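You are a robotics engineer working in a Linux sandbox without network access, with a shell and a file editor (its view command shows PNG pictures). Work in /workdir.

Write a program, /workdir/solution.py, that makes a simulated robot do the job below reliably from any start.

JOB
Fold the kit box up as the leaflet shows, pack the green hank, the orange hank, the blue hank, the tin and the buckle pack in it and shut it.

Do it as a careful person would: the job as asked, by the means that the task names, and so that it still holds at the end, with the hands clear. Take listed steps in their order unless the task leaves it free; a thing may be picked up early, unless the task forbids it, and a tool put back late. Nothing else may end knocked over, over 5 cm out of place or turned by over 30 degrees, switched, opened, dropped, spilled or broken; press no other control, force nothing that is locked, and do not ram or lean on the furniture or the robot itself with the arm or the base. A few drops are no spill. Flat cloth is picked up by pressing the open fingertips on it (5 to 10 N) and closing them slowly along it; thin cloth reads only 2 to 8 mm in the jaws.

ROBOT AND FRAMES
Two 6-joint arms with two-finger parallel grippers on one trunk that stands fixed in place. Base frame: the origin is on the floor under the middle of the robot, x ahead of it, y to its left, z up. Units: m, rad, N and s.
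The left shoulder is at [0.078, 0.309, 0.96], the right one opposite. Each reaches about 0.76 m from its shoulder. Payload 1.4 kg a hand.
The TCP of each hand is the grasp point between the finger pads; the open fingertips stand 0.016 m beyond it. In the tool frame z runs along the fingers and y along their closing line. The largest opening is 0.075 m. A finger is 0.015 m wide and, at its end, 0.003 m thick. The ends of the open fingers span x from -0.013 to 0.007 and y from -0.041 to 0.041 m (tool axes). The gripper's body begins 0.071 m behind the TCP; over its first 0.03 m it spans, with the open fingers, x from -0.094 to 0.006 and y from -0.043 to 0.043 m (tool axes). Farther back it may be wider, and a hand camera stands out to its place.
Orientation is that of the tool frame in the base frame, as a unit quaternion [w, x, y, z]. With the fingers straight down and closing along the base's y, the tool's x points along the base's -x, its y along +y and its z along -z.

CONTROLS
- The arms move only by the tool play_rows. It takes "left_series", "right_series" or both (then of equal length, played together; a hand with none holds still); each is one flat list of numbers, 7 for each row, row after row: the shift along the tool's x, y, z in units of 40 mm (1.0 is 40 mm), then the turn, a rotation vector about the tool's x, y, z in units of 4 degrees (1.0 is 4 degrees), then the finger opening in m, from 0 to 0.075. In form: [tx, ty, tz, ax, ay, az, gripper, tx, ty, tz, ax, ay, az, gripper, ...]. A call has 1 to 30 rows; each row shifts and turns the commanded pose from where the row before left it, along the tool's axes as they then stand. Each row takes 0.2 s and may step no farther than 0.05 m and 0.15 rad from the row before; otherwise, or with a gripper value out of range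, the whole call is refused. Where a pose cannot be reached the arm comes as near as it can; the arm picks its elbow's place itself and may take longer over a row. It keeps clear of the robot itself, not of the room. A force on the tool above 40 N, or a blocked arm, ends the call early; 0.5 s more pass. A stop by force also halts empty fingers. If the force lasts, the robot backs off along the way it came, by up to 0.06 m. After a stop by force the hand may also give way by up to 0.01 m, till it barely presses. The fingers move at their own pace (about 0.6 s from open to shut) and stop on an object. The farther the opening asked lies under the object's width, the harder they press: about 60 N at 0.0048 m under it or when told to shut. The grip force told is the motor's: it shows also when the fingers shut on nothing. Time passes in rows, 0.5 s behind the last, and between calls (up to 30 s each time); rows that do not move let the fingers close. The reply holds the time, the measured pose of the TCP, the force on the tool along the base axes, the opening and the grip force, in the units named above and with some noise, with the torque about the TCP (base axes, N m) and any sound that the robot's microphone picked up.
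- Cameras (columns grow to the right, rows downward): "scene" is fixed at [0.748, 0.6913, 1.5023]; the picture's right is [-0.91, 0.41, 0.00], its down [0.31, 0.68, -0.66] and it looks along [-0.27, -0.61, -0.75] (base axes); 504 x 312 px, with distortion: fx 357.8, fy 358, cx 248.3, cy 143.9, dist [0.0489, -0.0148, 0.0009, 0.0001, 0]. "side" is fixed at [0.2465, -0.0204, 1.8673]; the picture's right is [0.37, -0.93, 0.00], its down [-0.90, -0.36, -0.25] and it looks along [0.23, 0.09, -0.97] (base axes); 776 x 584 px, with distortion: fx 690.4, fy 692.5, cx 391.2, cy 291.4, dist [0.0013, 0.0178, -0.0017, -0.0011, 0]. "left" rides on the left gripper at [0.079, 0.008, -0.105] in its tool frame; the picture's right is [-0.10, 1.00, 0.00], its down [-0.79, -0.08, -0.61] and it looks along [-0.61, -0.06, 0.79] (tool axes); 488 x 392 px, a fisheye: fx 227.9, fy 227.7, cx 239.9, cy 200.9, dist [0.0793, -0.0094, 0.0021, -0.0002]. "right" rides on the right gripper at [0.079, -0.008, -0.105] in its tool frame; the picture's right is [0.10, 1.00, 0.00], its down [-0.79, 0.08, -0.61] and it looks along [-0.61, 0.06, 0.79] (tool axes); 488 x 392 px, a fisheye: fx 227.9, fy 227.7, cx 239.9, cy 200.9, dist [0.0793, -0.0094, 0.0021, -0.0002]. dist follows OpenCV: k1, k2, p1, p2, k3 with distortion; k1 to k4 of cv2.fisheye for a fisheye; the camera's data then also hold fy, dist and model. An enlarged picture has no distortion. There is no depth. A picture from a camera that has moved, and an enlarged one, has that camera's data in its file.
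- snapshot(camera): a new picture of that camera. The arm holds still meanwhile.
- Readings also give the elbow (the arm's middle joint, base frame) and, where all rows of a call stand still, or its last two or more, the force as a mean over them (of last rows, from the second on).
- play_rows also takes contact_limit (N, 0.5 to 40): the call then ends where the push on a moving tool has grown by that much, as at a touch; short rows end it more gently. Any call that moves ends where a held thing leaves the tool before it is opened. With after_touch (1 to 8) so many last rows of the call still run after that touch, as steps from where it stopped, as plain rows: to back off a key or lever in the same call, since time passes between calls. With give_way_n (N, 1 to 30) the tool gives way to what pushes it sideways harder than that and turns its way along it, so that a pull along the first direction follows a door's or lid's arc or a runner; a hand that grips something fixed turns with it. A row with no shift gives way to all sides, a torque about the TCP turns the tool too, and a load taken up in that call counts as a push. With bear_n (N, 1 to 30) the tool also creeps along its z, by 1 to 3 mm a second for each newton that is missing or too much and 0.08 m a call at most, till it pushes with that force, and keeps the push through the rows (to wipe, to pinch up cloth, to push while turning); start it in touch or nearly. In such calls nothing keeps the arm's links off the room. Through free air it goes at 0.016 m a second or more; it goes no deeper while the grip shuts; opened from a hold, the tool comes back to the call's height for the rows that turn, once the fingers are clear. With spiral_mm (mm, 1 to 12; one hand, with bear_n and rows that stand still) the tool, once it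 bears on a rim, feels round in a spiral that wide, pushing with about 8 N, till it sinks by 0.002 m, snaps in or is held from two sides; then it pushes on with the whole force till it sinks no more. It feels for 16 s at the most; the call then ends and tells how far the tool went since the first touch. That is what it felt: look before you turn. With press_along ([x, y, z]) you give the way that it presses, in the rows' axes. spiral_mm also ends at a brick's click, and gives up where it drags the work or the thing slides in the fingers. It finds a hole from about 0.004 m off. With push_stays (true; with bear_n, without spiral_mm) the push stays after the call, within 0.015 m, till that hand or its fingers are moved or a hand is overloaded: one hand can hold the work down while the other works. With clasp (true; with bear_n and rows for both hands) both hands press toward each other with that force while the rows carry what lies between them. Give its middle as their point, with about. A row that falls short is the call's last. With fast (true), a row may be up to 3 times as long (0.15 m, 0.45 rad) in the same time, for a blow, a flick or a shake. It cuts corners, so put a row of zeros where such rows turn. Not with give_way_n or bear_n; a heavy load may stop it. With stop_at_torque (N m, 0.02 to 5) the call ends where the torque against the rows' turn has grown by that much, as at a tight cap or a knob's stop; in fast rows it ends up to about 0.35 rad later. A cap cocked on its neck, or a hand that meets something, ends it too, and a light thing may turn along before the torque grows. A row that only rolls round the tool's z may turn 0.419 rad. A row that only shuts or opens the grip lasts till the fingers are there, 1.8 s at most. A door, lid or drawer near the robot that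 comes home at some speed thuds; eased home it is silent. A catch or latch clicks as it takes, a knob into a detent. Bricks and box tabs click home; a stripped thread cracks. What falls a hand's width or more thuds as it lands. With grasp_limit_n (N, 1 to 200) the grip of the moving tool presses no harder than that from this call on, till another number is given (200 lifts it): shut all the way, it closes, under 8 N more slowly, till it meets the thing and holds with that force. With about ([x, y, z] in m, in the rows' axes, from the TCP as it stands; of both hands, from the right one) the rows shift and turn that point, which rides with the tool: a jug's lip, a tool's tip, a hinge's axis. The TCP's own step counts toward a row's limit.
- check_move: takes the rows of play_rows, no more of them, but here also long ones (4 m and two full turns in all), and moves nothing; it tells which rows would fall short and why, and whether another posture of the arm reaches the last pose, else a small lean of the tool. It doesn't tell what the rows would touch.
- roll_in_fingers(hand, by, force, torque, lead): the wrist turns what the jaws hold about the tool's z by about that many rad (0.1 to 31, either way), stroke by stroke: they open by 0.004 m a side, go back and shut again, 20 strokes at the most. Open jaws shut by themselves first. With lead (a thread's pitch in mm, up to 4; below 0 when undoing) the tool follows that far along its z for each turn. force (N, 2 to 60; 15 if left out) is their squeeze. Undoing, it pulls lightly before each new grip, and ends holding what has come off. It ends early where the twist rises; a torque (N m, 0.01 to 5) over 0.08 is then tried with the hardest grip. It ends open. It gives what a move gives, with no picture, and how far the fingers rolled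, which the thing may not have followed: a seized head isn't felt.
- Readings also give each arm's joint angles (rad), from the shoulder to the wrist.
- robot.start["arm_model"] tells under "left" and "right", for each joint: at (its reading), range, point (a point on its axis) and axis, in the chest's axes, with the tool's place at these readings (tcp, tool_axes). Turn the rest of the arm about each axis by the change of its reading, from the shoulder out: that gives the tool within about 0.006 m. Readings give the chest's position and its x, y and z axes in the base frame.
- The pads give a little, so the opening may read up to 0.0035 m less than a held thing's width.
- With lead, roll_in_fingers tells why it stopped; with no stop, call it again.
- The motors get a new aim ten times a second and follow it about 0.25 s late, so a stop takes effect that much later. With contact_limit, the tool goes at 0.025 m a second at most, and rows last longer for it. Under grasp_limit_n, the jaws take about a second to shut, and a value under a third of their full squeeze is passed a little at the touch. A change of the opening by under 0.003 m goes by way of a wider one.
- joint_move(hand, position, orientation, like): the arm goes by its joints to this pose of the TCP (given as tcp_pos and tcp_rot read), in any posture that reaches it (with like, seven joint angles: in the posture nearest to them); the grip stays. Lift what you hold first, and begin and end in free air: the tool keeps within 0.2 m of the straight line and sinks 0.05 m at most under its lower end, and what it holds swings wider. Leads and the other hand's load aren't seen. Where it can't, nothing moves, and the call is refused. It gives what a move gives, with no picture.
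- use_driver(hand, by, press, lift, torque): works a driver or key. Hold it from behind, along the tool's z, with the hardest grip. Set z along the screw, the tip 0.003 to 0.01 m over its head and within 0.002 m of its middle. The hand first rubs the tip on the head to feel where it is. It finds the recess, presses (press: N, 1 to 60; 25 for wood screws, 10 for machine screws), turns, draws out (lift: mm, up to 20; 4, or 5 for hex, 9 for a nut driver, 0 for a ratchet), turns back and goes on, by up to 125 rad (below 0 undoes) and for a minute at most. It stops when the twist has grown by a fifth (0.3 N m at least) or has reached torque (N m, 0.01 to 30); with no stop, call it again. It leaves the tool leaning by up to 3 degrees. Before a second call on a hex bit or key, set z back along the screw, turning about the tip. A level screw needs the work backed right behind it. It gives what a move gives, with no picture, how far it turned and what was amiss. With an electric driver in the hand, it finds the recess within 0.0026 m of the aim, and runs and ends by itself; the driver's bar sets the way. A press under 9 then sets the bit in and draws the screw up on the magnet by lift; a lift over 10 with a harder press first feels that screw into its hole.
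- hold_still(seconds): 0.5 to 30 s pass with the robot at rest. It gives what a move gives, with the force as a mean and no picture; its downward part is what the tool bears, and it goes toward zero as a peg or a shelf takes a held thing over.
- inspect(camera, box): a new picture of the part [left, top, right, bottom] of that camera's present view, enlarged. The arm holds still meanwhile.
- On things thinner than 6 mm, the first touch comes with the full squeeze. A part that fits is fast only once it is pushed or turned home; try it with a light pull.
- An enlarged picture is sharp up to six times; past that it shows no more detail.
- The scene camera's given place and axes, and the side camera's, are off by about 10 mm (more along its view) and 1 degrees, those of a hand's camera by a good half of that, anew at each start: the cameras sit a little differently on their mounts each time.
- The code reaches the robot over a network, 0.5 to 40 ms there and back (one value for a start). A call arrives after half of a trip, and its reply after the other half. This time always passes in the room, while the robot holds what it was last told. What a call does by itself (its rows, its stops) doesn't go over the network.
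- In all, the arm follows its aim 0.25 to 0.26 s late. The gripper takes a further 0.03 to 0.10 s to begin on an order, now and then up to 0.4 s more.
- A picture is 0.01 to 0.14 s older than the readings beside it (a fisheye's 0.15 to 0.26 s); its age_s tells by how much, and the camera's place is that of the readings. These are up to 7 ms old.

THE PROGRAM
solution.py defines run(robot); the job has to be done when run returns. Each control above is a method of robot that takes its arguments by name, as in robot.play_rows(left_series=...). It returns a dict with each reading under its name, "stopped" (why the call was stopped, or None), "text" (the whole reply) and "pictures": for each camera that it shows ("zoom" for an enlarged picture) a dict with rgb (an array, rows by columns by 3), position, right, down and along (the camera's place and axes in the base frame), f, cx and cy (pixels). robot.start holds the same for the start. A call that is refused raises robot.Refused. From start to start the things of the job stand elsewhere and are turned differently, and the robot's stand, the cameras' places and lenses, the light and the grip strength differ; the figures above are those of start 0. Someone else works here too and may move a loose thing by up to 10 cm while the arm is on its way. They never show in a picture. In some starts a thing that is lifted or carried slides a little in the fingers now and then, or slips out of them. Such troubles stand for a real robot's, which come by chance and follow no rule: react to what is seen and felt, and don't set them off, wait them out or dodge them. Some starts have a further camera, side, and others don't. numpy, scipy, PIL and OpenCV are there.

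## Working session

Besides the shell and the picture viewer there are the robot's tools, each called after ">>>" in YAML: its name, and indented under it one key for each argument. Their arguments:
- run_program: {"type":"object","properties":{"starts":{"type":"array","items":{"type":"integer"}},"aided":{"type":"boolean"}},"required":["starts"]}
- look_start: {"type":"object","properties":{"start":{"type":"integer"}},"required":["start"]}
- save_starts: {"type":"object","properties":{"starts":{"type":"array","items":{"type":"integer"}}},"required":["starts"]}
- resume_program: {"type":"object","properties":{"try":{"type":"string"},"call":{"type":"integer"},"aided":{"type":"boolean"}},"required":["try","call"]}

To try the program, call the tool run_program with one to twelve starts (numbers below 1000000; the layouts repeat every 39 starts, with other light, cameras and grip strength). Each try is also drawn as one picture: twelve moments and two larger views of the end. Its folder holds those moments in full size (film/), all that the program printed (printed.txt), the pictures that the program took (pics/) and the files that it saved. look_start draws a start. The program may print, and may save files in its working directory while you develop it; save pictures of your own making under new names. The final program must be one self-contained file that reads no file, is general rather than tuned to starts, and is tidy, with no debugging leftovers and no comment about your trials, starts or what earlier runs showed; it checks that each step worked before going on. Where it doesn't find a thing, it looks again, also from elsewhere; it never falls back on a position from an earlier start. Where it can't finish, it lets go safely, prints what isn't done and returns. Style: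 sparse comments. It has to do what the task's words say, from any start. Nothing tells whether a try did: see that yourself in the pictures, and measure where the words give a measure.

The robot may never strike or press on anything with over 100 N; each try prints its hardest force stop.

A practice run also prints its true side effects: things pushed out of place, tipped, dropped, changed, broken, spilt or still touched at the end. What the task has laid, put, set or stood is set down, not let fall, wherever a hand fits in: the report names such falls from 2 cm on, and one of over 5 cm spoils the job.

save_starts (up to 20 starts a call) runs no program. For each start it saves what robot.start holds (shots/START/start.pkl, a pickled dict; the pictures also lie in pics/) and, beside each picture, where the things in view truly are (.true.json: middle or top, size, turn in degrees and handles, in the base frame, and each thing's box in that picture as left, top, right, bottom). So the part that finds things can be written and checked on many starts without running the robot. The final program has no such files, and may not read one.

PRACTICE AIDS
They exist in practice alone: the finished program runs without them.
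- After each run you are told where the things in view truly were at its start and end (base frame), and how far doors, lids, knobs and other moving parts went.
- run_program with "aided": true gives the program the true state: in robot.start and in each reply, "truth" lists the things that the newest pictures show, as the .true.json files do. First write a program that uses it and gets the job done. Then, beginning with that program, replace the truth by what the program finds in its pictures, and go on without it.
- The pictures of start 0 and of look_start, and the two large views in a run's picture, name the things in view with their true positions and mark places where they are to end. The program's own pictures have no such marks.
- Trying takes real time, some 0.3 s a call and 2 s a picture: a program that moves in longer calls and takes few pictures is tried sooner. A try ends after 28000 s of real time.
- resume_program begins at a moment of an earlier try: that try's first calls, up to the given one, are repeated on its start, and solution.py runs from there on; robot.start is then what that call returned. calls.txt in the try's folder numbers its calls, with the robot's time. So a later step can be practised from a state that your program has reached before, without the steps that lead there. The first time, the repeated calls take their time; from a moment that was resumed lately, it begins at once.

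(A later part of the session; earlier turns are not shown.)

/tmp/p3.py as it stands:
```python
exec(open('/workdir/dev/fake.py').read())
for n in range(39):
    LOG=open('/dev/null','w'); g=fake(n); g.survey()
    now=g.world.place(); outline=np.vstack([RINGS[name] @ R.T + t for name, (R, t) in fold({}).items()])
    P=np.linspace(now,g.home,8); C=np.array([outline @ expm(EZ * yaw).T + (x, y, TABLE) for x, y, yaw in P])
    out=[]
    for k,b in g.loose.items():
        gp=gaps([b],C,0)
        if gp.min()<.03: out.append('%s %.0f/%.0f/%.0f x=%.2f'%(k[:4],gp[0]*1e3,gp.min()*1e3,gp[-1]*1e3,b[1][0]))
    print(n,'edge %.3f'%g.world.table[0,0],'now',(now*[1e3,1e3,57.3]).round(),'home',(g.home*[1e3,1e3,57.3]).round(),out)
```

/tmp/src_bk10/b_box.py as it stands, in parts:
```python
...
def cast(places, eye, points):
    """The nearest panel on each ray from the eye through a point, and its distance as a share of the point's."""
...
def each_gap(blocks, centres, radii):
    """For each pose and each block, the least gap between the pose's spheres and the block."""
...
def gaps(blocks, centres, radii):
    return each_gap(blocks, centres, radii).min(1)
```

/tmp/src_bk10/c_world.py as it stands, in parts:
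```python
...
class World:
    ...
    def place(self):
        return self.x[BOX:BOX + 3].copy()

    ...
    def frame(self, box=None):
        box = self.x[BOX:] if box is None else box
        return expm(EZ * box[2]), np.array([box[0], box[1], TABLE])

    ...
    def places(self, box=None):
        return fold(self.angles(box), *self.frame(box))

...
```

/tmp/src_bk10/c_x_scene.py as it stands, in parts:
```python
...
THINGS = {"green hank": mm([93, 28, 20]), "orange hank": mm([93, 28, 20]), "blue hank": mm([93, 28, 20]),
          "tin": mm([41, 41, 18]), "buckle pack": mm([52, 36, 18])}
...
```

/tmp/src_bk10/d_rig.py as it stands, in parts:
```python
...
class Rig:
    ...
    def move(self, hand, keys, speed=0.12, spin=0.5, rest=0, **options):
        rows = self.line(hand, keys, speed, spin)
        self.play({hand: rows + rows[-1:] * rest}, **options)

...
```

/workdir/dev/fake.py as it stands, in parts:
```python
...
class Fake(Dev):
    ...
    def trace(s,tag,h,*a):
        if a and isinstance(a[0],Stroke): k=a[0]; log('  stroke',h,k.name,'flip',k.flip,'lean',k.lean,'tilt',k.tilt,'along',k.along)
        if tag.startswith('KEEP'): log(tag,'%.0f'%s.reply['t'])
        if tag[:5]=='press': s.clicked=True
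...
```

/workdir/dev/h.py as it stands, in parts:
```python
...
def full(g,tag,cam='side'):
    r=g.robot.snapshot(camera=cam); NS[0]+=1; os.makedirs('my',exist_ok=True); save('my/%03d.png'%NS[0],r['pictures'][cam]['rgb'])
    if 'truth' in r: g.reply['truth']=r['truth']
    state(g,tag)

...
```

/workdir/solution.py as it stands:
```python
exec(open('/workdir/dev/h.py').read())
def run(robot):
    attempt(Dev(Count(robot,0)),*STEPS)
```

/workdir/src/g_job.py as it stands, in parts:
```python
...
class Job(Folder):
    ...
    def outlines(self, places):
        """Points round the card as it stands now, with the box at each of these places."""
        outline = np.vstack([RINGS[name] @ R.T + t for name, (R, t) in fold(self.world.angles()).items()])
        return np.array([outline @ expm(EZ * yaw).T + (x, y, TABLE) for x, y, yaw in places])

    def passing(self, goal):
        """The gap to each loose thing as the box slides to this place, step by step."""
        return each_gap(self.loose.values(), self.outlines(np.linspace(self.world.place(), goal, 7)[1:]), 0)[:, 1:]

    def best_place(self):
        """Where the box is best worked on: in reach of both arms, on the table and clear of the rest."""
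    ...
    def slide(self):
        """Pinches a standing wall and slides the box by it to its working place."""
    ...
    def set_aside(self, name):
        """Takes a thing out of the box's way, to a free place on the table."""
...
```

View /workdir/runs/105_start243/film.png

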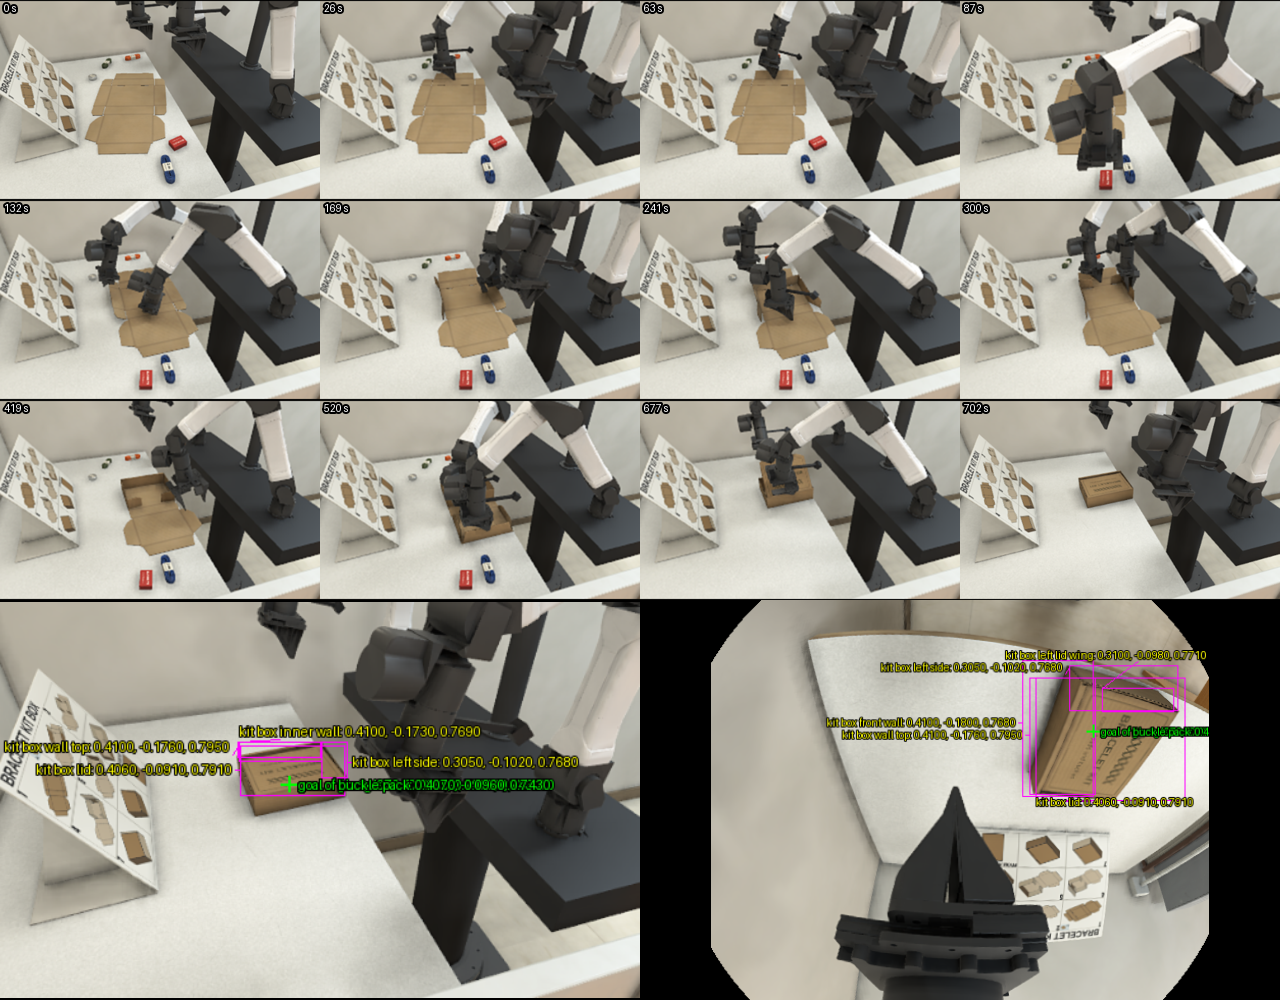

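```bash
cd /workdir; for s in 243 249 253 255; do python3 dev/cl.py 105_start$s/ | grep -A9 "^roll" | cut -c1-190; done; python3 dev/cl.py 105_start253/ 20 330 | cut -c1-190 | grep -v "^ look\|gripped\|^spot" | head -90
```

```text
roll right (-42, 1, 15, 55) 1.77
385 roll R tip -40 -67 34 miss -2 -1 1 F -3 -6 10 w 34.2 g 3 {T=23 I=105 F=91} @399,-0.076,2,0
387 pinch R tip -40 -79 26 miss -2 1 -2 F -1 -1 3 w 8.6 g 39 {I=123 T=55 Lfe=90 Rfe=90} @399,-0.076,2,0
392 press 28 R tip -46 -80 19 miss 4 2 -1 F -1 -1 29 w 8.9 g 15 {I=119 T=61 Ls=88} @399,-0.076,2,0
394 open R tip -46 -82 18 miss 4 4 -0 F -1 -2 27 w 17.8 g 0 heard: click, click {I=92 T=87} @399,-0.076,2,0
decide [(2.82)]
 look 72 right 0.99 {F=89 T=89 I=89 Ls=90 Lfe=89 Rs=89 Rfe=89} [398 -76 362]
399 rolled R tip 11 -112 124 miss 1 3 0 F 1 1 1 w 74.5 g 0 {} @399,-0.076,2,0
399 KEEP tray L tip -49 20 0 miss 3 -5 3 F -1 0 20 w 0.0 g 35 R tip 11 -112 124 miss 1 3 0 F 1 1 1 w 74.5 g 0 {} @399,-0.076,2,0
 stroke left wing flip -1 lean 0 tilt 34 along 0 pin 23.0 shut 17.3
roll right (-55, 1, 0, 55) 1.11
381 roll R tip -57 -68 34 miss 2 0 1 F -2 -5 9 w 34.3 g 2 {T=20 I=107 F=91} @405,-0.046,-5,0
384 pinch R tip -56 -80 25 miss 1 2 -1 F -2 -1 5 w 8.4 g 48 {Lfe=90 I=124 T=55 Ls=88} @405,-0.046,-5,0
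389 press 28 R tip -62 -83 21 miss 7 5 -3 F -2 -2 30 w 8.4 g 13 {I=119 T=61} @405,-0.046,-5,0
392 open R tip -63 -85 22 miss 8 7 -4 F -4 -2 31 w 17.8 g 0 {T=69 I=109} @405,-0.046,-5,0
397 press 28 R tip -63 -83 22 miss 8 5 -5 F 4 1 29 w 8.8 g 34 {I=111} @405,-0.046,-5,0
399 open R tip -63 -84 21 miss 8 6 -3 F 0 -0 30 w 17.3 g 0 heard: click, click {T=89 I=91} @405,-0.046,-5,0
decide [(2.83)]
 look 70 right 0.99 {F=89 T=89 I=89 Ls=90 Lfe=89 Rs=91 Rfe=89} [417 -53 354]
405 rolled R tip 14 -107 124 miss -2 0 0 F 1 2 1 w 75.1 g 0 {} @405,-0.046,-5,0
roll right (-42, 1, 15, 55) 1.89
437 roll R tip -41 -65 33 miss -1 -2 3 F -3 -5 8 w 35.5 g 1 {T=20 I=106 F=91} @416,-0.029,-3,0
440 pinch R tip -41 -78 26 miss -1 0 -2 F -0 1 4 w 8.4 g 48 {I=124 T=55 Lfe=90 Ls=88 Rfe=90} @416,-0.029,-3,0
444 press 27 R tip -45 -75 19 miss 3 -3 -1 F 7 3 25 w 9.2 g 15 {I=119 T=60} @416,-0.029,-3,0
447 open R tip -46 -78 19 miss 4 0 -1 F 5 0 25 w 18.4 g 0 {T=69 I=109} @416,-0.029,-3,0
451 press 27 R tip -46 -76 18 miss 4 -2 -0 F 5 1 25 w 9.3 g 22 {I=111} @416,-0.03,-4,0
454 open R tip -46 -79 17 miss 4 1 1 F 3 1 25 w 18.4 g 1 heard: click, click {I=97 T=82} @416,-0.03,-4,0
decide [(2.79)]
 look 86 right 0.98 {F=89 T=89 I=89 Lfe=89 Rs=89 Rfe=89} [406 -47 353]
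459 rolled R tip 11 -111 124 miss -0 3 -0 F 6 3 0 w 74.9 g 0 {} @416,-0.03,-4,0
roll right (-55, 1, 15, 55) 1.92
356 roll R tip -56 -65 31 miss 1 -2 5 F -6 -4 8 w 36.2 g 2 {Lfe=93 T=22 I=109 F=91} @418,-0.036,-2,0
358 pinch R tip -55 -79 23 miss 0 1 1 F -3 -0 4 w 8.2 g 54 {Lfe=90 I=123 T=56 Ls=88 Rfe=90} @418,-0.036,-2,0
362 press 28 R tip -58 -82 16 miss 3 4 2 F -2 0 28 w 9.0 g 12 {I=112 T=68} @419,-0.037,-1,0
365 open R tip -59 -83 16 miss 4 5 2 F -2 -1 28 w 17.9 g 0 heard: click, click {I=91 T=88} @419,-0.037,-1,0
decide [(2.84)]
 look 70 right 1.00 {F=89 T=89 I=89 Ls=90 Lfe=89 Rfe=89} [417 -38 359]
370 rolled R tip 10 -115 118 miss -0 5 6 F 2 0 1 w 75.1 g 0 {} @419,-0.037,-1,0
370 KEEP tray L tip -52 18 -0 miss 3 -3 3 F -1 0 20 w 0.0 g 46 R tip 10 -115 118 miss -0 5 6 F 2 0 1 w 75.1 g 0 {} @419,-0.037,-1,0
 stroke left wing flip -1 lean 0 tilt 34 along 0 pin 23.0 shut 17.3
/workdir/runs/105_start253/
32 after R tip -0 -163 84 miss 1 -1 -1 F -1 -1 -2 w 75.2 g 0 {I=6 T=4} @397,-0.028,-20,0
 stroke inner wall flip -1 lean 0 tilt 41 along 0 pin 3.0 shut 4.0
44 after R tip -1 -172 82 miss 2 -1 0 F 2 3 -0 w 75.1 g 0 {I=16} @396,-0.03,-20,0
 stroke inner wall flip -1 lean 0 tilt 41 along 0 pin 3.0 shut 4.0
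56 after R tip -1 -174 85 miss 0 1 -3 F -1 0 -2 w 74.5 g 0 {I=18} @396,-0.031,-21,0
 stroke inner wall flip -1 lean 0 tilt 41 along 0 pin 3.0 shut 4.0
68 after R tip 3 -174 85 miss -3 1 -3 F -2 -1 -1 w 75.1 g 0 {I=21 T=4} @396,-0.033,-21,0
slide right 1.2615919043517587 (0, 1, 0, 64) [ 0.405 -0.06  6.178]
77 placed R tip -1 -205 80 miss 1 1 -1 F -1 1 -2 w 75.2 g 0 {T=6} @406,-0.004,-21,0
slide right 1.063039321720498 (0, 1, 0, 52) [ 0.405 -0.06  6.178]
86 slid R tip 69 -182 31 miss 2 -4 -5 F -5 -0 3 w 2.0 g 38 {I=37 T=12} @41,-0.029,-2,0
88 placed R tip 3 -210 70 miss 1 0 -1 F -0 1 -2 w 66.3 g 0 {I=24 T=7 F=1} @41,-0.028,-2,0
 stroke inner wall flip -1 lean 20 tilt 48 along 0 pin 3.0 shut 4.0
101 after R tip -3 -173 83 miss 2 0 -0 F -0 1 -2 w 74.8 g 0 {I=30 T=4} @41,-0.028,-2,0
101 KEEP bent L tip -103 357 215 miss 2 -1 -1 F 0 0 -0 w 75.1 g 0 R tip -3 -173 83 miss 2 0 -0 F -0 1 -2 w 74.8 g 0 {} @41,-0.028,-2,0
check 6 right hand would fall short: row 8, 9, 10 (row 8: the arm would meet the other arm; short by 0.097 m and 0.0 rad; no clear posture reaches the last pose from here; it does with the t
TROUBLE raise the right side the robot is in its own way
pack buckle pack right 5.78 (0, -1, -28, 0, -15, -15) 0.36 (((-82.30084307114072), (-473.33978463720484)), 270, -1, np.int64(-28), 0)
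121 grip R tip -137 280 10 miss 1 -1 1 F -1 -4 1 w 0.1 g 13 {} @41,-0.028,-2,0
pack buckle pack right 5.13 (0, -1, -28, 0, -15, -15) 0.75 (((-82.30084307114072), (-473.33978463720484)), 270, -1, np.int64(-28), 0)
slide right 1.3829076079983424 (0, 1, 0, 52) [ 0.405 -0.06  6.178]
 stroke right side flip -1 lean 20 tilt 34 along 0 pin 15.0 shut 11.3
143 after R tip 128 0 83 miss 0 2 0 F 2 0 -2 w 74.7 g 0 {Rs=15} @412,-0.029,-2,0
 stroke right side flip -1 lean 20 tilt 48 along 0 pin 16.3 shut 12.1
155 after R tip 132 5 83 miss 3 1 0 F -6 -4 0 w 75.1 g 0 {Rs=29} @408,-0.029,-2,0
overfold right side 151 right 0.89 -1 [ 0.259 -0.  -0.966] 1
167 push 144 R tip 69 -54 25 miss 1 -1 -1 F 9 3 7 w 0.0 g 41 {Rfe=-9 Rs=139 Rbe=-9} @408,-0.029,-2,0
168 push 148 R tip 68 -54 23 miss 3 -1 1 F 9 2 9 w 0.0 g 41 {Rfe=-15 Rs=142 Rbe=-15} @408,-0.029,-2,0
169 push 149 R tip 67 -54 22 miss 3 -1 1 F 5 -0 8 w 0.0 g 41 {Rfe=-17 Rbe=-17} @408,-0.029,-2,0
170 push 152 R tip 66 -54 21 miss 4 -1 3 F 7 -0 10 w 0.0 g 40 {Rfe=-20 Rs=144 Rbe=-20} @408,-0.029,-2,0
176 over 153 L tip -28 46 3 miss 4 -2 0 F -2 3 22 w 0.2 g 39 R tip 65 -54 20 miss 5 -1 3 F 6 1 9 w 0.0 g 41 {Rfe=-25 Rbe=-25} @408,-0.029,-2,0
179 after R tip 143 -56 80 miss 1 2 3 F -1 -1 -2 w 0.0 g 41 {Rfe=-10 Rs=86 Rbe=-10} @408,-0.029,-2,0
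179 KEEP right side L tip -27 46 3 miss 4 -2 0 F -2 2 22 w 0.2 g 39 R tip 143 -56 80 miss 1 2 3 F -1 -1 -2 w 0.0 g 41 {} @408,-0.029,-2,0
 stroke left side flip 1 lean 0 tilt 34 along 0 pin 15.0 shut 11.3
195 after R tip -123 -5 86 miss 2 0 -4 F 0 -0 -2 w 74.4 g 0 {Ls=16} @405,-0.029,-3,0
 stroke left side flip 1 lean 0 tilt 41 along -1 pin 16.5 shut 12.3
207 after R tip -128 -53 84 miss -0 -1 -1 F 0 -0 -2 w 75.1 g 0 {Ls=22} @413,-0.027,-2,0
overfold left side 151 left 1.17 1 [-0.259 0.  -0.966] 1
220 push 139 L tip -74 56 26 miss 4 -1 -2 F -8 2 9 w 0.2 g 39 {Ls=138 Lbe=-6 Lfe=-6} @416,-0.028,-4,0
221 push 142 L tip -73 56 24 miss 2 -1 -1 F -7 -0 10 w 0.2 g 39 {Ls=140 Lbe=-11 Lfe=-11} @416,-0.028,-4,0
222 push 144 L tip -72 56 23 miss 1 -1 1 F -9 2 11 w 0.2 g 39 {Lbe=-17 Ls=142 Lfe=-17} @416,-0.028,-4,0
222 push 146 L tip -71 56 22 miss 1 -1 1 F -7 1 13 w 0.2 g 39 {Lbe=-20 Ls=144 Lfe=-20} @416,-0.028,-4,0
223 push 147 L tip -70 56 22 miss 0 -1 2 F -7 1 14 w 0.2 g 39 {Lbe=-24 Lfe=-24} @416,-0.028,-4,0
224 push 150 L tip -69 56 20 miss -1 -1 3 F -10 1 16 w 0.2 g 39 {Lbe=-28 Ls=147 Lfe=-28} @416,-0.028,-4,0
230 over 154 L tip -68 56 18 miss -2 -1 5 F -8 1 13 w 0.2 g 38 R tip 15 -47 -3 miss 3 5 6 F 1 1 18 w 0.3 g 40 {Lbe=-48 Ls=152 Lfe=-48} @416,-0.028,-4,0
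233 after L tip -150 51 82 miss 1 -1 0 F 0 -0 -1 w 0.2 g 40 {Lbe=-22 Ls=89 Lfe=-22} @416,-0.029,-4,0
233 KEEP left side L tip -150 51 82 miss 1 -1 0 F 0 -0 -1 w 0.2 g 40 R tip 12 -45 -3 miss 3 5 6 F 0 1 17 w 0.3 g 40 {} @416,-0.029,-4,0
gauge left front ear -24 97
left front ear right (-1, 0, 0)
247 twist R tip -83 -89 36 miss -3 1 -1 F -1 -3 1 w 42.6 g 1 {Lfe=72 Ls=87} @416,-0.029,-4,0
gauge left front ear 30 3
gauge left front ear 27 2
252 ear left R tip -98 -98 108 miss -0 2 -0 F -0 0 -2 w 54.5 g 0 {Lfe=34 Ls=85} @416,-0.029,-4,0
gauge left front ear 33 19
left front ear right (1, 18, 0)
263 ear R tip -100 -38 24 miss 1 2 -2 F -0 -1 2 w 10.2 g 19 {Lfe=172 Ls=90} @416,-0.029,-4,0
gauge left front ear 93 41
266 ear left R tip -89 -94 80 miss -1 -1 -2 F 1 2 -2 w 44.2 g 0 {Lfe=95 Ls=87} @417,-0.029,-3,0
266 KEEP left front ear L tip -3 168 1 miss 3 -2 2 F -2 0 21 w 0.2 g 39 R tip -89 -94 80 miss -1 -1 -2 F 1 2 -2 w 44.2 g 0 {} @417,-0.029,-3,0
TROUBLE fold the right front ear in the box is not as expected
gauge right front ear -9 161
right front ear right (-1, 18, 0)
289 twist R tip 84 -79 38 miss -3 -2 -3 F 5 3 -1 w 40.8 g 0 {Rfe=77 Rs=76} @418,-0.03,-3,0
gauge right front ear 36 83
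292 ear left R tip 89 -106 70 miss 2 -1 1 F 0 -0 -2 w 52.1 g 0 {Rfe=38 Rs=78} @418,-0.03,-3,0
gauge right front ear 36 25
right front ear right (-1, 18, 0)
310 ear R tip 101 -35 23 miss -2 -1 -1 F 1 -1 0 w 10.3 g 10 {Rfe=172 Rs=91} @418,-0.03,-3,0
gauge right front ear 90 54
312 ear left R tip 88 -96 77 miss 1 2 1 F -1 -0 -2 w 44.2 g 0 {Rfe=94 Rs=79} @418,-0.03,-3,0
312 KEEP right front ear L tip 1 169 1 miss 0 -3 2 F 2 -1 20 w 0.0 g 37 R tip 88 -96 77 miss 1 2 1 F -1 -0 -2 w 44.2 g 0 {} @418,-0.03,-3,0
gauge left back ear -24 92
left back ear left (1, 0, 0)
326 twist L tip -82 89 35 miss -4 -1 -1 F -4 3 2 w 42.7 g 0 {Lbe=71} @418,-0.03,-3,0
gauge left back ear 30 20
329 ear left L tip -96 98 72 miss -1 -2 1 F -1 -1 -2 w 54.8 g 0 {Lbe=34 Ls=89} @418,-0.03,-3,0
gauge left back ear 33 20
left back ear left (-1, 18, 0)
```

```bash
cd /workdir; cp -r src /tmp/src_bk11; cat > /tmp/e4.py <<'E'
import sys; sys.path.insert(0,'/workdir/dev'); from ed import F
with F('g_job') as f:
    f.cut('''    def passing(self, goal):''','''    def best_place''','''    def passing(self, goal):
        """Whether each loose thing is in the way as the box slides to this place, and its gap at the end."""
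        near = each_gap(self.loose.values(), self.outlines(np.linspace(self.world.place(), goal, 7)), 0)[:, 1:]
        return near.min(0) < np.minimum(0.005, near[0] - 0.002), near[-1]

''')
    f.rep('''LEAST_HELD, IN_THE_WAY = 0.012, 0.005''','''LEAST_HELD = 0.012''')
    f.cut('''                near = self.passing(place)''','''                best = min(best, (cost, place)''','''                for name, hit, gap in zip(self.loose, *self.passing(place)):
                    cost += (3 if self.moves_left[name] else 12) if hit else max(0, 0.035 - gap) / 0.025
''')
    f.cut('''            for name, gap in list(zip''','''            for _ in range(3):
                self.slide()''','''            self.make_way()
''')
    f.rep('''self.cleared = dict.fromkeys(THINGS, 0)''','''self.moves_left = dict.fromkeys(THINGS, 3)''')
    f.rep('''    def centre(self, slack):''','''    def make_way(self):
        """Sets aside what the box would push along; where there is no room for that, the box goes elsewhere."""
        while names := [name for name, hit in zip(self.loose, self.passing(self.home)[0]) if hit and self.moves_left[name]]:
            self.moves_left[names[0]] -= 1
            self.set_aside(names[0])
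            if not self.moves_left[names[0]]:
                self.home = self.best_place()

    def centre(self, slack):''')
    f.cut('''        (R, t), ((near, right), (_, left))''','''        if slots:''','''        (R, t), (low, high) = self.world.frame(), self.world.table
        shifts = np.array(list(itertools.product(np.arange(-0.2, 0.21, 0.02), repeat=2)))
        spots = np.c_[self.loose[name][1][:2] + shifts, np.full(len(shifts), TABLE)]
        card = self.outlines(np.linspace(self.world.place(), self.home, 5)).reshape(-1, 3)
        others = [block for other_name, block in self.loose.items() if other_name != name]
        room = np.min([cdist(spots, card).min(1) - 0.02, gaps(others + self.leaflet, spots[:, None], 0),
                       (spots[:, :2] - low).min(1) - 0.015, (high - spots[:, :2]).min(1) - 0.015], 0)
        room[cast(self.world.places(), t + EZ, spots)[0] >= 0] = 0
        costs = norm(shifts, axis=1) / 0.1 + np.maximum(0, 0.09 - room) / 0.008 + np.maximum(0, spots[:, 0] - 0.55) / 0.03
        slots = [tuple(((spots[i] - t) @ R)[:2] * 1000) for i in costs.argsort()[:8] if room[i] > 0.045]
''')
    f.rep('''        except Trouble as why:
            print(f"Not done''','''        except Exception as why:
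            print(f"Not done''')
with F('f_fold') as f:
    f.rep('''            if self.clicked:
                break
        self.move(hand, [heel(18)])''','''            if self.clicked:
                for _ in range(2):
                    self.move(hand, [heel(18, 8), heel(18, force)], rest=4)
                    self.trace("again", hand)
                break
        self.move(hand, [heel(18)])''')
E
python3 /tmp/e4.py; cat src/c_x_scene.py; python3 /tmp/p3.py 2>&1 | cut -c1-200 | grep -v "\[\]"; for n in 9 32; do (python3 dev/d1.py $n 2>&1 | cut -c1-330) & done; wait;  grep -n "^pack\|slide\|TROUBLE" /tmp/dry/9.log /tmp/dry/32.log | cut -c1-220 | head -20
```

```text
# Length, width and height of the things to pack.
THINGS = {"green hank": mm([93, 28, 20]), "orange hank": mm([93, 28, 20]), "blue hank": mm([93, 28, 20]),
          "tin": mm([41, 41, 18]), "buckle pack": mm([52, 36, 18])}
LEAFLET, LEAFLET_LEAN = mm([410, 290]), 25
Place = namedtuple("Place", "score xy yaw")


def hues(image):
    """For each coloured thing, where a balanced picture shows its colour."""
    r, g, b = np.moveaxis(image + 0.01, 2, 0)
    return {"green hank": (g > 0.97 * r) & (g > 1.2 * b) & (g < 0.55), "blue hank": (b > 1.35 * r) & (b > 1.25 * g),
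            "orange hank": (r > 1.55 * g) & (g > 1.45 * b), "buckle pack": (r > 1.6 * g) & (g < 1.3 * b)}


def board(foot):
    """The leaflet as a block, from the place of its foot."""
    R = turn(EZ, foot.yaw) @ turn(EY, LEAFLET_LEAN)
    return R, np.r_[foot.xy, TABLE] + R @ [0.02, 0, LEAFLET[1] / 2], np.r_[0.02, LEAFLET / 2]


def veil(camera, block, margin):
    """The pixels that a block hides."""
    R, middle, half = block
    corners = np.array(list(itertools.product((-1, 1), repeat=3))) * (half + margin) @ R.T + middle
    points = np.vstack([np.linspace(a, b, 6) for a, b in itertools.combinations(corners, 2)])
    pixels = project(camera, points[unit(points - camera["position"]) @ camera["along"] > 0.1])
    mask = np.zeros(camera["rgb"].shape[:2], np.uint8)
    if len(pixels) > 2:
        cv2.fillConvexPoly(mask, cv2.convexHull(pixels.clip(-9999, 9999).astype(np.int32)), 1)
    return mask


def past_fingers(camera, image):
    """The pixels that the camera's own hand leaves free."""
    spheres = hand_spheres(camera.get("opening", OPEN))
    spheres = spheres[spheres[:, 0] < 0]
    near = uncovered(placed(camera, camera["mount"], camera["axes"]), spheres[:, :3], spheres[:, 3] * 1.7 + 0.002) == 0
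    dark = (image.mean(2) < 0.62) & (np.ptp(image, axis=2) < 0.1) & ~hues(image)["green hank"]
    return 1 - cv2.dilate((near & dark).astype(np.uint8), np.ones((9, 9), np.uint8))


class Chart:
    """Hand pictures redrawn from above on a level plane; rows run along x."""

    def __init__(self, cameras, bounds, cell, height, blocks=()):
        self.low, self.cell = np.array(bounds[0]), cell
        self.x, self.y = (np.arange(low, high, cell) for low, high in zip(*bounds))
        self.points = np.dstack(np.meshgrid(self.x, self.y, TABLE + height, indexing="ij"))
        self.images, self.seen = [], []
        for camera in cameras:
            image = balanced(camera)
            clear = uncovered(camera, *camera["arm"]) & past_fingers(camera, image)
            for block in blocks:
                clear &= 1 - veil(camera, block, 0.012)
            rays, pixels = unit(self.points - camera["position"]), project(camera, self.points)
            self.images.append(sample(image, pixels))
            self.seen.append((sample(clear * np.float32(1), pixels) > 0.9) & (rays @ camera["along"] > 0.55))
            self.seen[-1] = self.seen[-1] * np.float32(rays[..., 2] ** 2)

    def mean(self, feature):
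        """A feature's mean over the pictures that show each cell, the steep views counting most."""
        return sum(feature(image) * seen for image, seen in zip(self.images, self.seen)) / (sum(self.seen) + 0.02)

    def cells(self, points):
        return (np.asarray(points)[..., :2] - self.low) / self.cell

    def covered(self, places, margin):
        """The cells under the card, and within a margin of it."""
        mask = np.zeros(self.points.shape[:2], np.uint8)
        for name, (R, t) in places.items():
            cv2.fillPoly(mask, [self.cells(RINGS[name] @ R.T + t)[:, ::-1].round().astype(np.int32)], 1)
        return cv2.distanceTransform(1 - mask, cv2.DIST_L2, 3) * self.cell <= margin

    def match(self, labels, pattern, reach, yaws):
        """The places at which a pattern, given as weights at points in its own frame, fits best for each yaw."""
        steps = np.arange(-int(reach / self.cell), int(reach / self.cell) + 1) * self.cell
        grid, found = np.dstack(np.meshgrid(steps, steps, indexing="ij")), []
        for yaw in yaws:
            kernel = pattern(grid @ turn(EZ, yaw)[:2, :2]).astype(np.float32)
            scores = cv2.filter2D(labels.astype(np.float32), -1, kernel, borderType=cv2.BORDER_CONSTANT)
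            i, j = np.unravel_index(scores.argmax(), scores.shape)
            found.append(Place(scores[i, j] / kernel[kernel > 0].sum(), np.array([self.x[i], self.y[j]]), yaw))
        return sorted(found, key=lambda place: -place.score)


def find_card(cameras, angles, yaws):
    """The likely places of the box, best first."""
    plan = Chart([], [(-0.4, -0.4), (0.4, 0.4)], 0.004, 0)
    shape = plan.covered(fold(angles), 0) * np.float32(1.5) - 0.5 * plan.covered(fold(angles), 0.025)
    chart = Chart(cameras, WORKTOP - [(0.06, 0), (0, 0)], 0.006, CARD)
    return chart.match(chart.mean(card_map), lambda p: sample(shape.astype(np.float32), plan.cells(p)[..., ::-1]),
                       0.38, yaws)


def find_table(cameras, places):
    """The table's front right and back left corners: the first steps in colour that run all along it."""
    chart, bounds = Chart(cameras, WORKTOP, 0.003, 0), WORKTOP.copy()
    seen = (sum(chart.seen) > 0.1) & ~chart.covered(places, 0.02)

    def edge(axis, band, places, order):
        def step(image):
            image = cv2.GaussianBlur(image, (0, 0), 1)
            return abs(np.roll(image, 2, axis) - np.roll(image, -2, axis)).max(2) / (image.max(2) + 0.05)

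        steps = cv2.dilate(np.moveaxis(chart.mean(step), axis, 0), np.ones((3, 1), np.uint8))[:, band]
        known = np.moveaxis(seen, axis, 0)[:, band]
        strength = np.array([np.percentile(row[k], 20) if k.sum() > 50 else 0 for row, k in zip(steps, known)])
        for i in order:
            if strength[i] > 0.05 and strength[i] >= strength[max(0, i - 3):i + 4].max():
                return places[i]
        return places[order[-1]]

    band = (chart.x > 0.34) & (chart.x < 0.75)
    bounds[0, 1] = edge(1, band, chart.y, np.flatnonzero(chart.y < -0.35)[:2:-1])
    bounds[1, 1] = edge(1, band, chart.y, np.flatnonzero(chart.y > 0.35)[:-3])
    band = (chart.y > bounds[0, 1]) & (chart.y < bounds[1, 1])
    bounds[0, 0] = edge(0, band, chart.x, np.flatnonzero(chart.x < 0.42)[:2:-1])
    return bounds


def find_leaflet(cameras, table, places):
    """The place of the leaflet's foot: a thin dark line on the table, with drawings of the card behind it."""
    chart = Chart(cameras, [(0.42, table[0, 1] + 0.03), (1.0, table[1, 1] - 0.03)], 0.003, 0)

    def line(image):
        light = cv2.GaussianBlur(image.mean(2), (0, 0), 1)
        before = np.roll(light, 6, 0)
        return ((np.minimum(before, np.roll(light, -4, 0)) - light) * 8 * (before > 0.7)).clip(0, 1)

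    def pattern(p):
        return (abs(p[..., 0]) < 0.004) * np.sign(LEAFLET[0] / 2 - abs(p[..., 1])) * (abs(p[..., 1]) < 0.25)

    free = ~chart.covered(places, 0.012)
    drawn = (chart.mean(lambda image: card_map(image) > 0) > 0.6) & free
    near = cv2.distanceTransform((~drawn).astype(np.uint8), cv2.DIST_L2, 3) * chart.cell < 0.13
    return chart.match(chart.mean(line) * (free & near), pattern, 0.25, np.arange(-30, 31, 2))[0]


def find_thing(cameras, name, bounds, blocks, others, floor):
    """The place of a thing: by its colour, or for the tin by its lid's rim and label, apart from the others."""
    length, width, height = THINGS[name]
    if name == "tin":
        return find_rim(Chart(cameras, bounds, 0.002, floor + height, blocks), width / 2, others)

    def pattern(p):
        along, across = abs(p[..., 0]), abs(p[..., 1])
        if "hank" in name:
            beyond = np.hypot(np.maximum(along - (length - width) / 2, 0), across) - width / 2
            return (beyond < 0) * (along > 0.013) - 0.5 * (beyond > 0.002) * (beyond < 0.012)
        beyond = np.maximum(along - length / 2, across - width / 2)
        return (beyond < 0) - 0.5 * (beyond > 0.002) * (beyond < 0.012)

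    chart = Chart(cameras, bounds, 0.002, floor + 0.55 * height, blocks)
    labels = chart.mean(lambda image: hues(image)[name] * 1.25 - 0.25)
    best = chart.match(labels, pattern, 0.06, range(0, 180, 15))[0]
    return chart.match(labels, pattern, 0.06, best.yaw + np.arange(-9, 10, 3))[0]


def disc(size):
    return cv2.getStructuringElement(cv2.MORPH_ELLIPSE, (size, size))


def find_rim(chart, radius, others):
    ways = rad(np.arange(0, 360, 15))
    ways = np.c_[np.cos(ways), np.sin(ways)]

    def rim(image):
        light = cv2.GaussianBlur(image.mean(2), (0, 0), 0.6)
        slope, shifts = np.dstack(np.gradient(light)), (ways * radius / chart.cell).round().astype(int)
        grey = (np.ptp(image, axis=2) < 0.12) & (light > 0.35)
        fits = [np.roll((abs(slope @ way) - abs(slope @ (way[::-1] * [1, -1])) / 2).clip(-0.02, 0.04), -shift, (0, 1))
                for way, shift in zip(ways, shifts)]
        cord = sum(mask for name, mask in hues(image).items() if "hank" in name)
        plain = (cv2.blur(grey * np.float32(1), (13, 13)) > 0.8) & (cv2.blur(cord.astype(np.float32), (19, 19)) < 0.08)
        filled = cv2.morphologyEx(light, cv2.MORPH_CLOSE, disc(3))
        label = (cv2.morphologyEx(filled, cv2.MORPH_TOPHAT, disc(11)) / (filled + 0.05) / 0.15).clip(0, 1) * grey
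        return (np.mean(fits, 0) / 0.075 + 1.1 * cv2.filter2D(label, -1, disc(15) / disc(15).sum())) * plain

    chart.seen = [cv2.erode(seen, np.ones((15, 15), np.uint8)) for seen in chart.seen]
    free = gaps(others, chart.points.reshape(-1, 1, 3), radius / 2).reshape(chart.points.shape[:2]) > 0
    return chart.match(chart.mean(rim) * free, lambda p: norm(p, axis=2) < 0.003, 0.004, [0])[0]
1 edge 0.292 now [514.  44.  19.] home [415. -20.   3.] ['oran 63/16/16 x=0.43', 'blue 8/8/47 x=0.35']
2 edge 0.307 now [495. -26. -14.] home [420. -40.   0.] ['buck 42/23/42 x=0.45']
3 edge 0.283 now [449. -44.   2.] home [410. -60.   0.] ['blue 28/28/45 x=0.47']
4 edge 0.295 now [457.  24.  27.] home [415.   0.   3.] ['gree 24/8/8 x=0.48']
5 edge 0.298 now [456.  -6.  32.] home [410. -20.   0.] ['gree 31/18/30 x=0.45']
6 edge 0.169 now [299.   2. 163.] home [370.  40. 168.] ['oran 84/15/15 x=0.52', 'buck 75/25/25 x=0.43', 'tin 41/23/42 x=0.34']
7 edge 0.193 now [377.  21.  31.] home [410.   0.   0.] ['gree 45/20/20 x=0.28']
8 edge 0.253 now [455. -59.  10.] home [400. -40.   3.] ['gree 28/28/54 x=0.45', 'oran 26/23/38 x=0.35', 'blue 33/29/29 x=0.46']
9 edge 0.298 now [470. -99. -16.] home [410. -80.   0.] ['blue 44/24/24 x=0.44', 'buck 29/-1/-1 x=0.38']
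13 edge 0.253 now [ 393.   72. -176.] home [ 405.   40. -186.] ['oran 13/7/24 x=0.49', 'blue 14/14/41 x=0.44']
16 edge 0.259 now [ 400. -119.   26.] home [ 390. -100.    6.] ['buck 62/5/10 x=0.49']
17 edge 0.169 now [ 358. -150.    8.] home [410. -80.   3.] ['oran 20/20/71 x=0.48', 'blue 86/23/23 x=0.31']
18 edge 0.295 now [473. -64. -26.] home [410. -60.   0.] ['blue 60/2/12 x=0.38']
20 edge 0.313 now [450.   6.  27.] home [425.  20.   0.] ['gree 18/6/24 x=0.39']
21 edge 0.247 now [457. -35.  -8.] home [415. -40.   0.] ['blue 53/27/27 x=0.33', 'buck 28/28/81 x=0.64']
22 edge 0.247 now [399. -56.  18.] home [410. -80.   3.] ['blue 35/15/34 x=0.43', 'buck 57/24/29 x=0.54']
23 edge 0.202 now [397. -71. -26.] home [410. -60.  -6.] ['blue 77/28/28 x=0.26']
24 edge 0.169 now [303. -57. -21.] home [410. -40.   3.] ['oran 24/24/53 x=0.35']
25 edge 0.283 now [495. -87.  22.] home [405. -40.   3.] ['oran 31/21/59 x=0.39']
26 edge 0.187 now [310.  36.   9.] home [400. -20.  -6.] ['blue 27/27/161 x=0.20', 'tin 79/8/8 x=0.51']
28 edge 0.295 now [ 461. -102.   17.] home [410. -60.   0.] ['buck 38/16/16 x=0.54']
29 edge 0.301 now [449.  23.   6.] home [415.   0.   0.] ['gree 43/30/30 x=0.42']
30 edge 0.181 now [362. -40. -28.] home [410. -60.  -3.] ['blue 49/17/30 x=0.28', 'buck 20/20/42 x=0.43']
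31 edge 0.169 now [352. -62. -13.] home [405. -40.   0.] ['tin 24/24/50 x=0.37']
32 edge 0.340 now [ 503.   58. -178.] home [ 450.   40. -180.] ['blue 13/-1/-1 x=0.37']
33 edge 0.289 now [486. -71. -19.] home [410. -40.   0.] ['gree 21/21/76 x=0.56']
34 edge 0.247 now [402. -13.  18.] home [410. -60.   0.] ['buck 20/4/29 x=0.46']
35 edge 0.223 now [361.  77. -14.] home [405.  20.   0.] ['tin 72/15/15 x=0.47']
36 edge 0.256 now [485. 112. 144.] home [415.  80. 186.] ['oran 50/7/33 x=0.33', 'blue 39/18/46 x=0.35']
9 ok home [410. -80.   0.] t 544 cpu 27 []
32 ok home [ 450.   40. -180.] t 570 cpu 29 ['close the front wall no way to reach the front wall with both hands', 'raise the right wing no way to reach the right wing']
/tmp/dry/9.log:10:pack buckle pack left 0.1 (0, 1, 0, 0, 0, 0) 0.64 ((np.float64(-54.26081710077206), np.float64(435.9309162327861)), 90, 1, np.int64(0), 0)
/tmp/dry/9.log:12:slide right 1.1625664608373207 (0, 1, 0, 52) [ 0.41 -0.08  0.  ]
/tmp/dry/9.log:63:pack green hank right 0.75 (0, 1, 0, 0, 0, -8) 0.15 ((-62, 4), 90, 1, np.int64(0), 0)
/tmp/dry/9.log:66:pack orange hank right 0.23 (0, 1, 0, 0, 0, 0) 0.03 ((-25, 4), 90, 1, np.int64(0), 0)
/tmp/dry/9.log:69:pack blue hank left 3.82 (0, -1, 15, 0, -15, 8) 0.58 ((12, 4), 90, -1, np.int64(15), 0)
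/tmp/dry/9.log:72:pack tin right 1.11 (60, 1, -28, 0, 0, 0) 0.22 ((56, -30), 90, 1, np.int64(-28), 0)
/tmp/dry/9.log:75:pack buckle pack left 3.53 (0, 1, -28, 0, 15, 0) 0.86 ((53, 34), 270, 1, np.int64(-28), 0)
/tmp/dry/32.log:10:pack blue hank left 0.71 (0, -1, -15, 0, 0, 0) 0.33 ((np.float64(38.70969849340052), np.float64(-295.5309784820365)), 270, -1, np.int64(-15), 0)
/tmp/dry/32.log:12:slide left 1.2817495094646392 (0, -1, 0, 52) [ 0.45   0.04  -3.142]
/tmp/dry/32.log:49:TROUBLE close the front wall no way to reach the front wall with both hands
/tmp/dry/32.log:50:slide right 0.0892828954675581 ('right side', 0, 1, 0) [ 0.42   0.04  -3.142]
/tmp/dry/32.log:57:TROUBLE raise the right wing no way to reach the right wing
/tmp/dry/32.log:58:slide right 0.1328708283096684 ('right side', 0, 1, 0) [ 0.45   0.04  -3.142]
/tmp/dry/32.log:67:pack green hank right 0.63 (0, -1, 15, 0, 0, 0) 0.4 ((12, 4), 90, -1, np.int64(15), 0)
/tmp/dry/32.log:70:pack orange hank right 2.54 (0, -1, 28, 0, 0, 8) 0.15 ((-25, 4), 90, -1, np.int64(28), 0)
/tmp/dry/32.log:73:pack blue hank left 1.28 (0, 1, -28, 0, 0, 0) 0.2 ((-62, 4), 90, 1, np.int64(-28), 0)
/tmp/dry/32.log:76:pack tin right 1.09 (90, -1, 28, 0, 0, 0) 0.35 ((56, -30), 90, -1, np.int64(28), 0)
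/tmp/dry/32.log:79:pack buckle pack left 2.61 (0, 1, -15, 0, 0, -15) 0.16 ((53, 34), 90, 1, np.int64(-15), 0)
```

```bash
cd /workdir && cat dev/build.py && ls src dev && wc -l src/*
```

```text
# builds the self-contained program: python3 dev/build.py [out]
import ast,glob,re,sys
text=''.join(open(f).read() for f in sorted(glob.glob('/workdir/src/*.py')))
def hook(n):
    if isinstance(n,ast.FunctionDef) and n.name in('seen','trace','log'): return True
    if isinstance(n,ast.Expr) and isinstance(n.value,ast.Call):
        f=n.value.func
        return isinstance(f,ast.Name) and f.id=='log' or isinstance(f,ast.Attribute) and f.attr in('trace','seen')
lines=text.split('\n'); drop=set()
for n in ast.walk(ast.parse(text)):
    if hook(n):
        if 'world.fit(' in ast.unparse(n): print('!! hook with effect',ast.unparse(n))
        drop|=set(range(n.lineno-1,n.end_lineno+(isinstance(n,ast.FunctionDef))))
text='\n'.join(l for i,l in enumerate(lines) if i not in drop)
text=text.replace('.get("opening", OPEN)','["opening"]')
for _ in range(2):
    lines=text.split('\n')
    for n in ast.walk(ast.parse(text)):
        if isinstance(n,ast.ExceptHandler) and n.name and not any(isinstance(m,ast.Name) and m.id==n.name for m in ast.walk(n)):
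            lines[n.lineno-1]=lines[n.lineno-1].replace(' as '+n.name,'')
    text='\n'.join(lines)
text=re.sub(r'\n{4,}','\n\n\n',text).rstrip()+'\n'
tree=ast.parse(text)
loads={n.id for n in ast.walk(tree) if isinstance(n,ast.Name) and isinstance(n.ctx,ast.Load)}|{n.attr for n in ast.walk(tree) if isinstance(n,ast.Attribute) and isinstance(n.ctx,ast.Load)}
for n in ast.walk(tree):
    if isinstance(n,(ast.FunctionDef,ast.ClassDef)) and n.name not in loads and n.name not in('run','__init__'): print('unused def',n.name)
    if isinstance(n,ast.FunctionDef):
        st={m.id for m in ast.walk(n) if isinstance(m,ast.Name) and isinstance(m.ctx,ast.Store)}|{a.arg for a in n.args.args}
        ld={m.id for m in ast.walk(n) if isinstance(m,ast.Name) and isinstance(m.ctx,ast.Load)}
        if st-ld-{'_','self'}: print('unused in',n.name,st-ld-{'_','self'})
    if isinstance(n,(ast.Import,ast.ImportFrom)):
        for a in n.names:
            if (a.asname or a.name) not in loads: print('unused import',a.name)
for n in tree.body:
    if isinstance(n,ast.Assign):
        for m in ast.walk(n):
            if isinstance(m,ast.Name) and isinstance(m.ctx,ast.Store) and m.id.isupper() and m.id not in loads: print('unused const',m.id)
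out=sys.argv[1] if len(sys.argv)>1 else '/workdir/build.py'
open(out,'w').write(text); print(out,len(text.split('\n')),'lines; longest',max(map(len,text.split('\n'))))
dev:
__pycache__
base.py
build.py
cl.py
core.py
d1.py
dry.py
ears.py
ed.py
exp.py
fake.py
fullrun.py
h.py
last.py
ld.py
lg.sh
lib.py
mock.py
model.py
off.py
over.py
pre.py
res.py
scenes.pkl
sides.py
sm.py
strokes.py
sv.py
t1.py
t2.py
t3.py
t4.py
t5.py
t6.py
t7.py
top.py
vb.py

src:
a_geometry.py
b_box.py
c_world.py
c_x_scene.py
d_rig.py
f_fold.py
g_job.py
   205 src/a_geometry.py
   115 src/b_box.py
   370 src/c_world.py
   183 src/c_x_scene.py
   345 src/d_rig.py
   821 src/f_fold.py
   587 src/g_job.py
  2626 total
```

```bash
cd /workdir && cp -r src /tmp/src_bk12 && python3 dev/build.py solution.py && python3 -m py_compile solution.py && grep -n "log(\|trace\|seen(\|truth\|open(" solution.py; grep -n "#" solution.py | head -100; grep -n "print(" solution.py; python3 -m pyflakes solution.py 2>&1 | head
```

```text
solution.py 2555 lines; longest 131
610:        light = cv2.GaussianBlur(np.log(image.mean(2) + 0.06), (0, 0), 0.7)
208:# The blank, in its own frame: the origin under the middle of the base, y toward the lid.
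693:# Length, width and height of the things to pack.
876:# An aim for a hand: the TCP's true pose, the opening, and the force and torque that the tool is to exert.
1218:# A way to do something: its cost, the hand, a function that gives its keys, and the stroke it belongs to.
1220:# For each wall that lies flat at first: its height, and the middle and half length of its straight edge (mm).
1992:# Views of the table for the left hand, mirrored for the right: place, turn inward, pitch and roll.
1996:# Where the things go in the box (mm), their length along its y.
2310:            # An ear of a side that leans out stands in the way of the inner wall.
2332:            # An ear that has come out again jams the back wall.
2550:            print(f"Not done: {', '.join(what for what, _ in steps[i:])} ({why}).")
2553:        print("The box is folded, packed and shut.")
python3.13: No module named pyflakes
```

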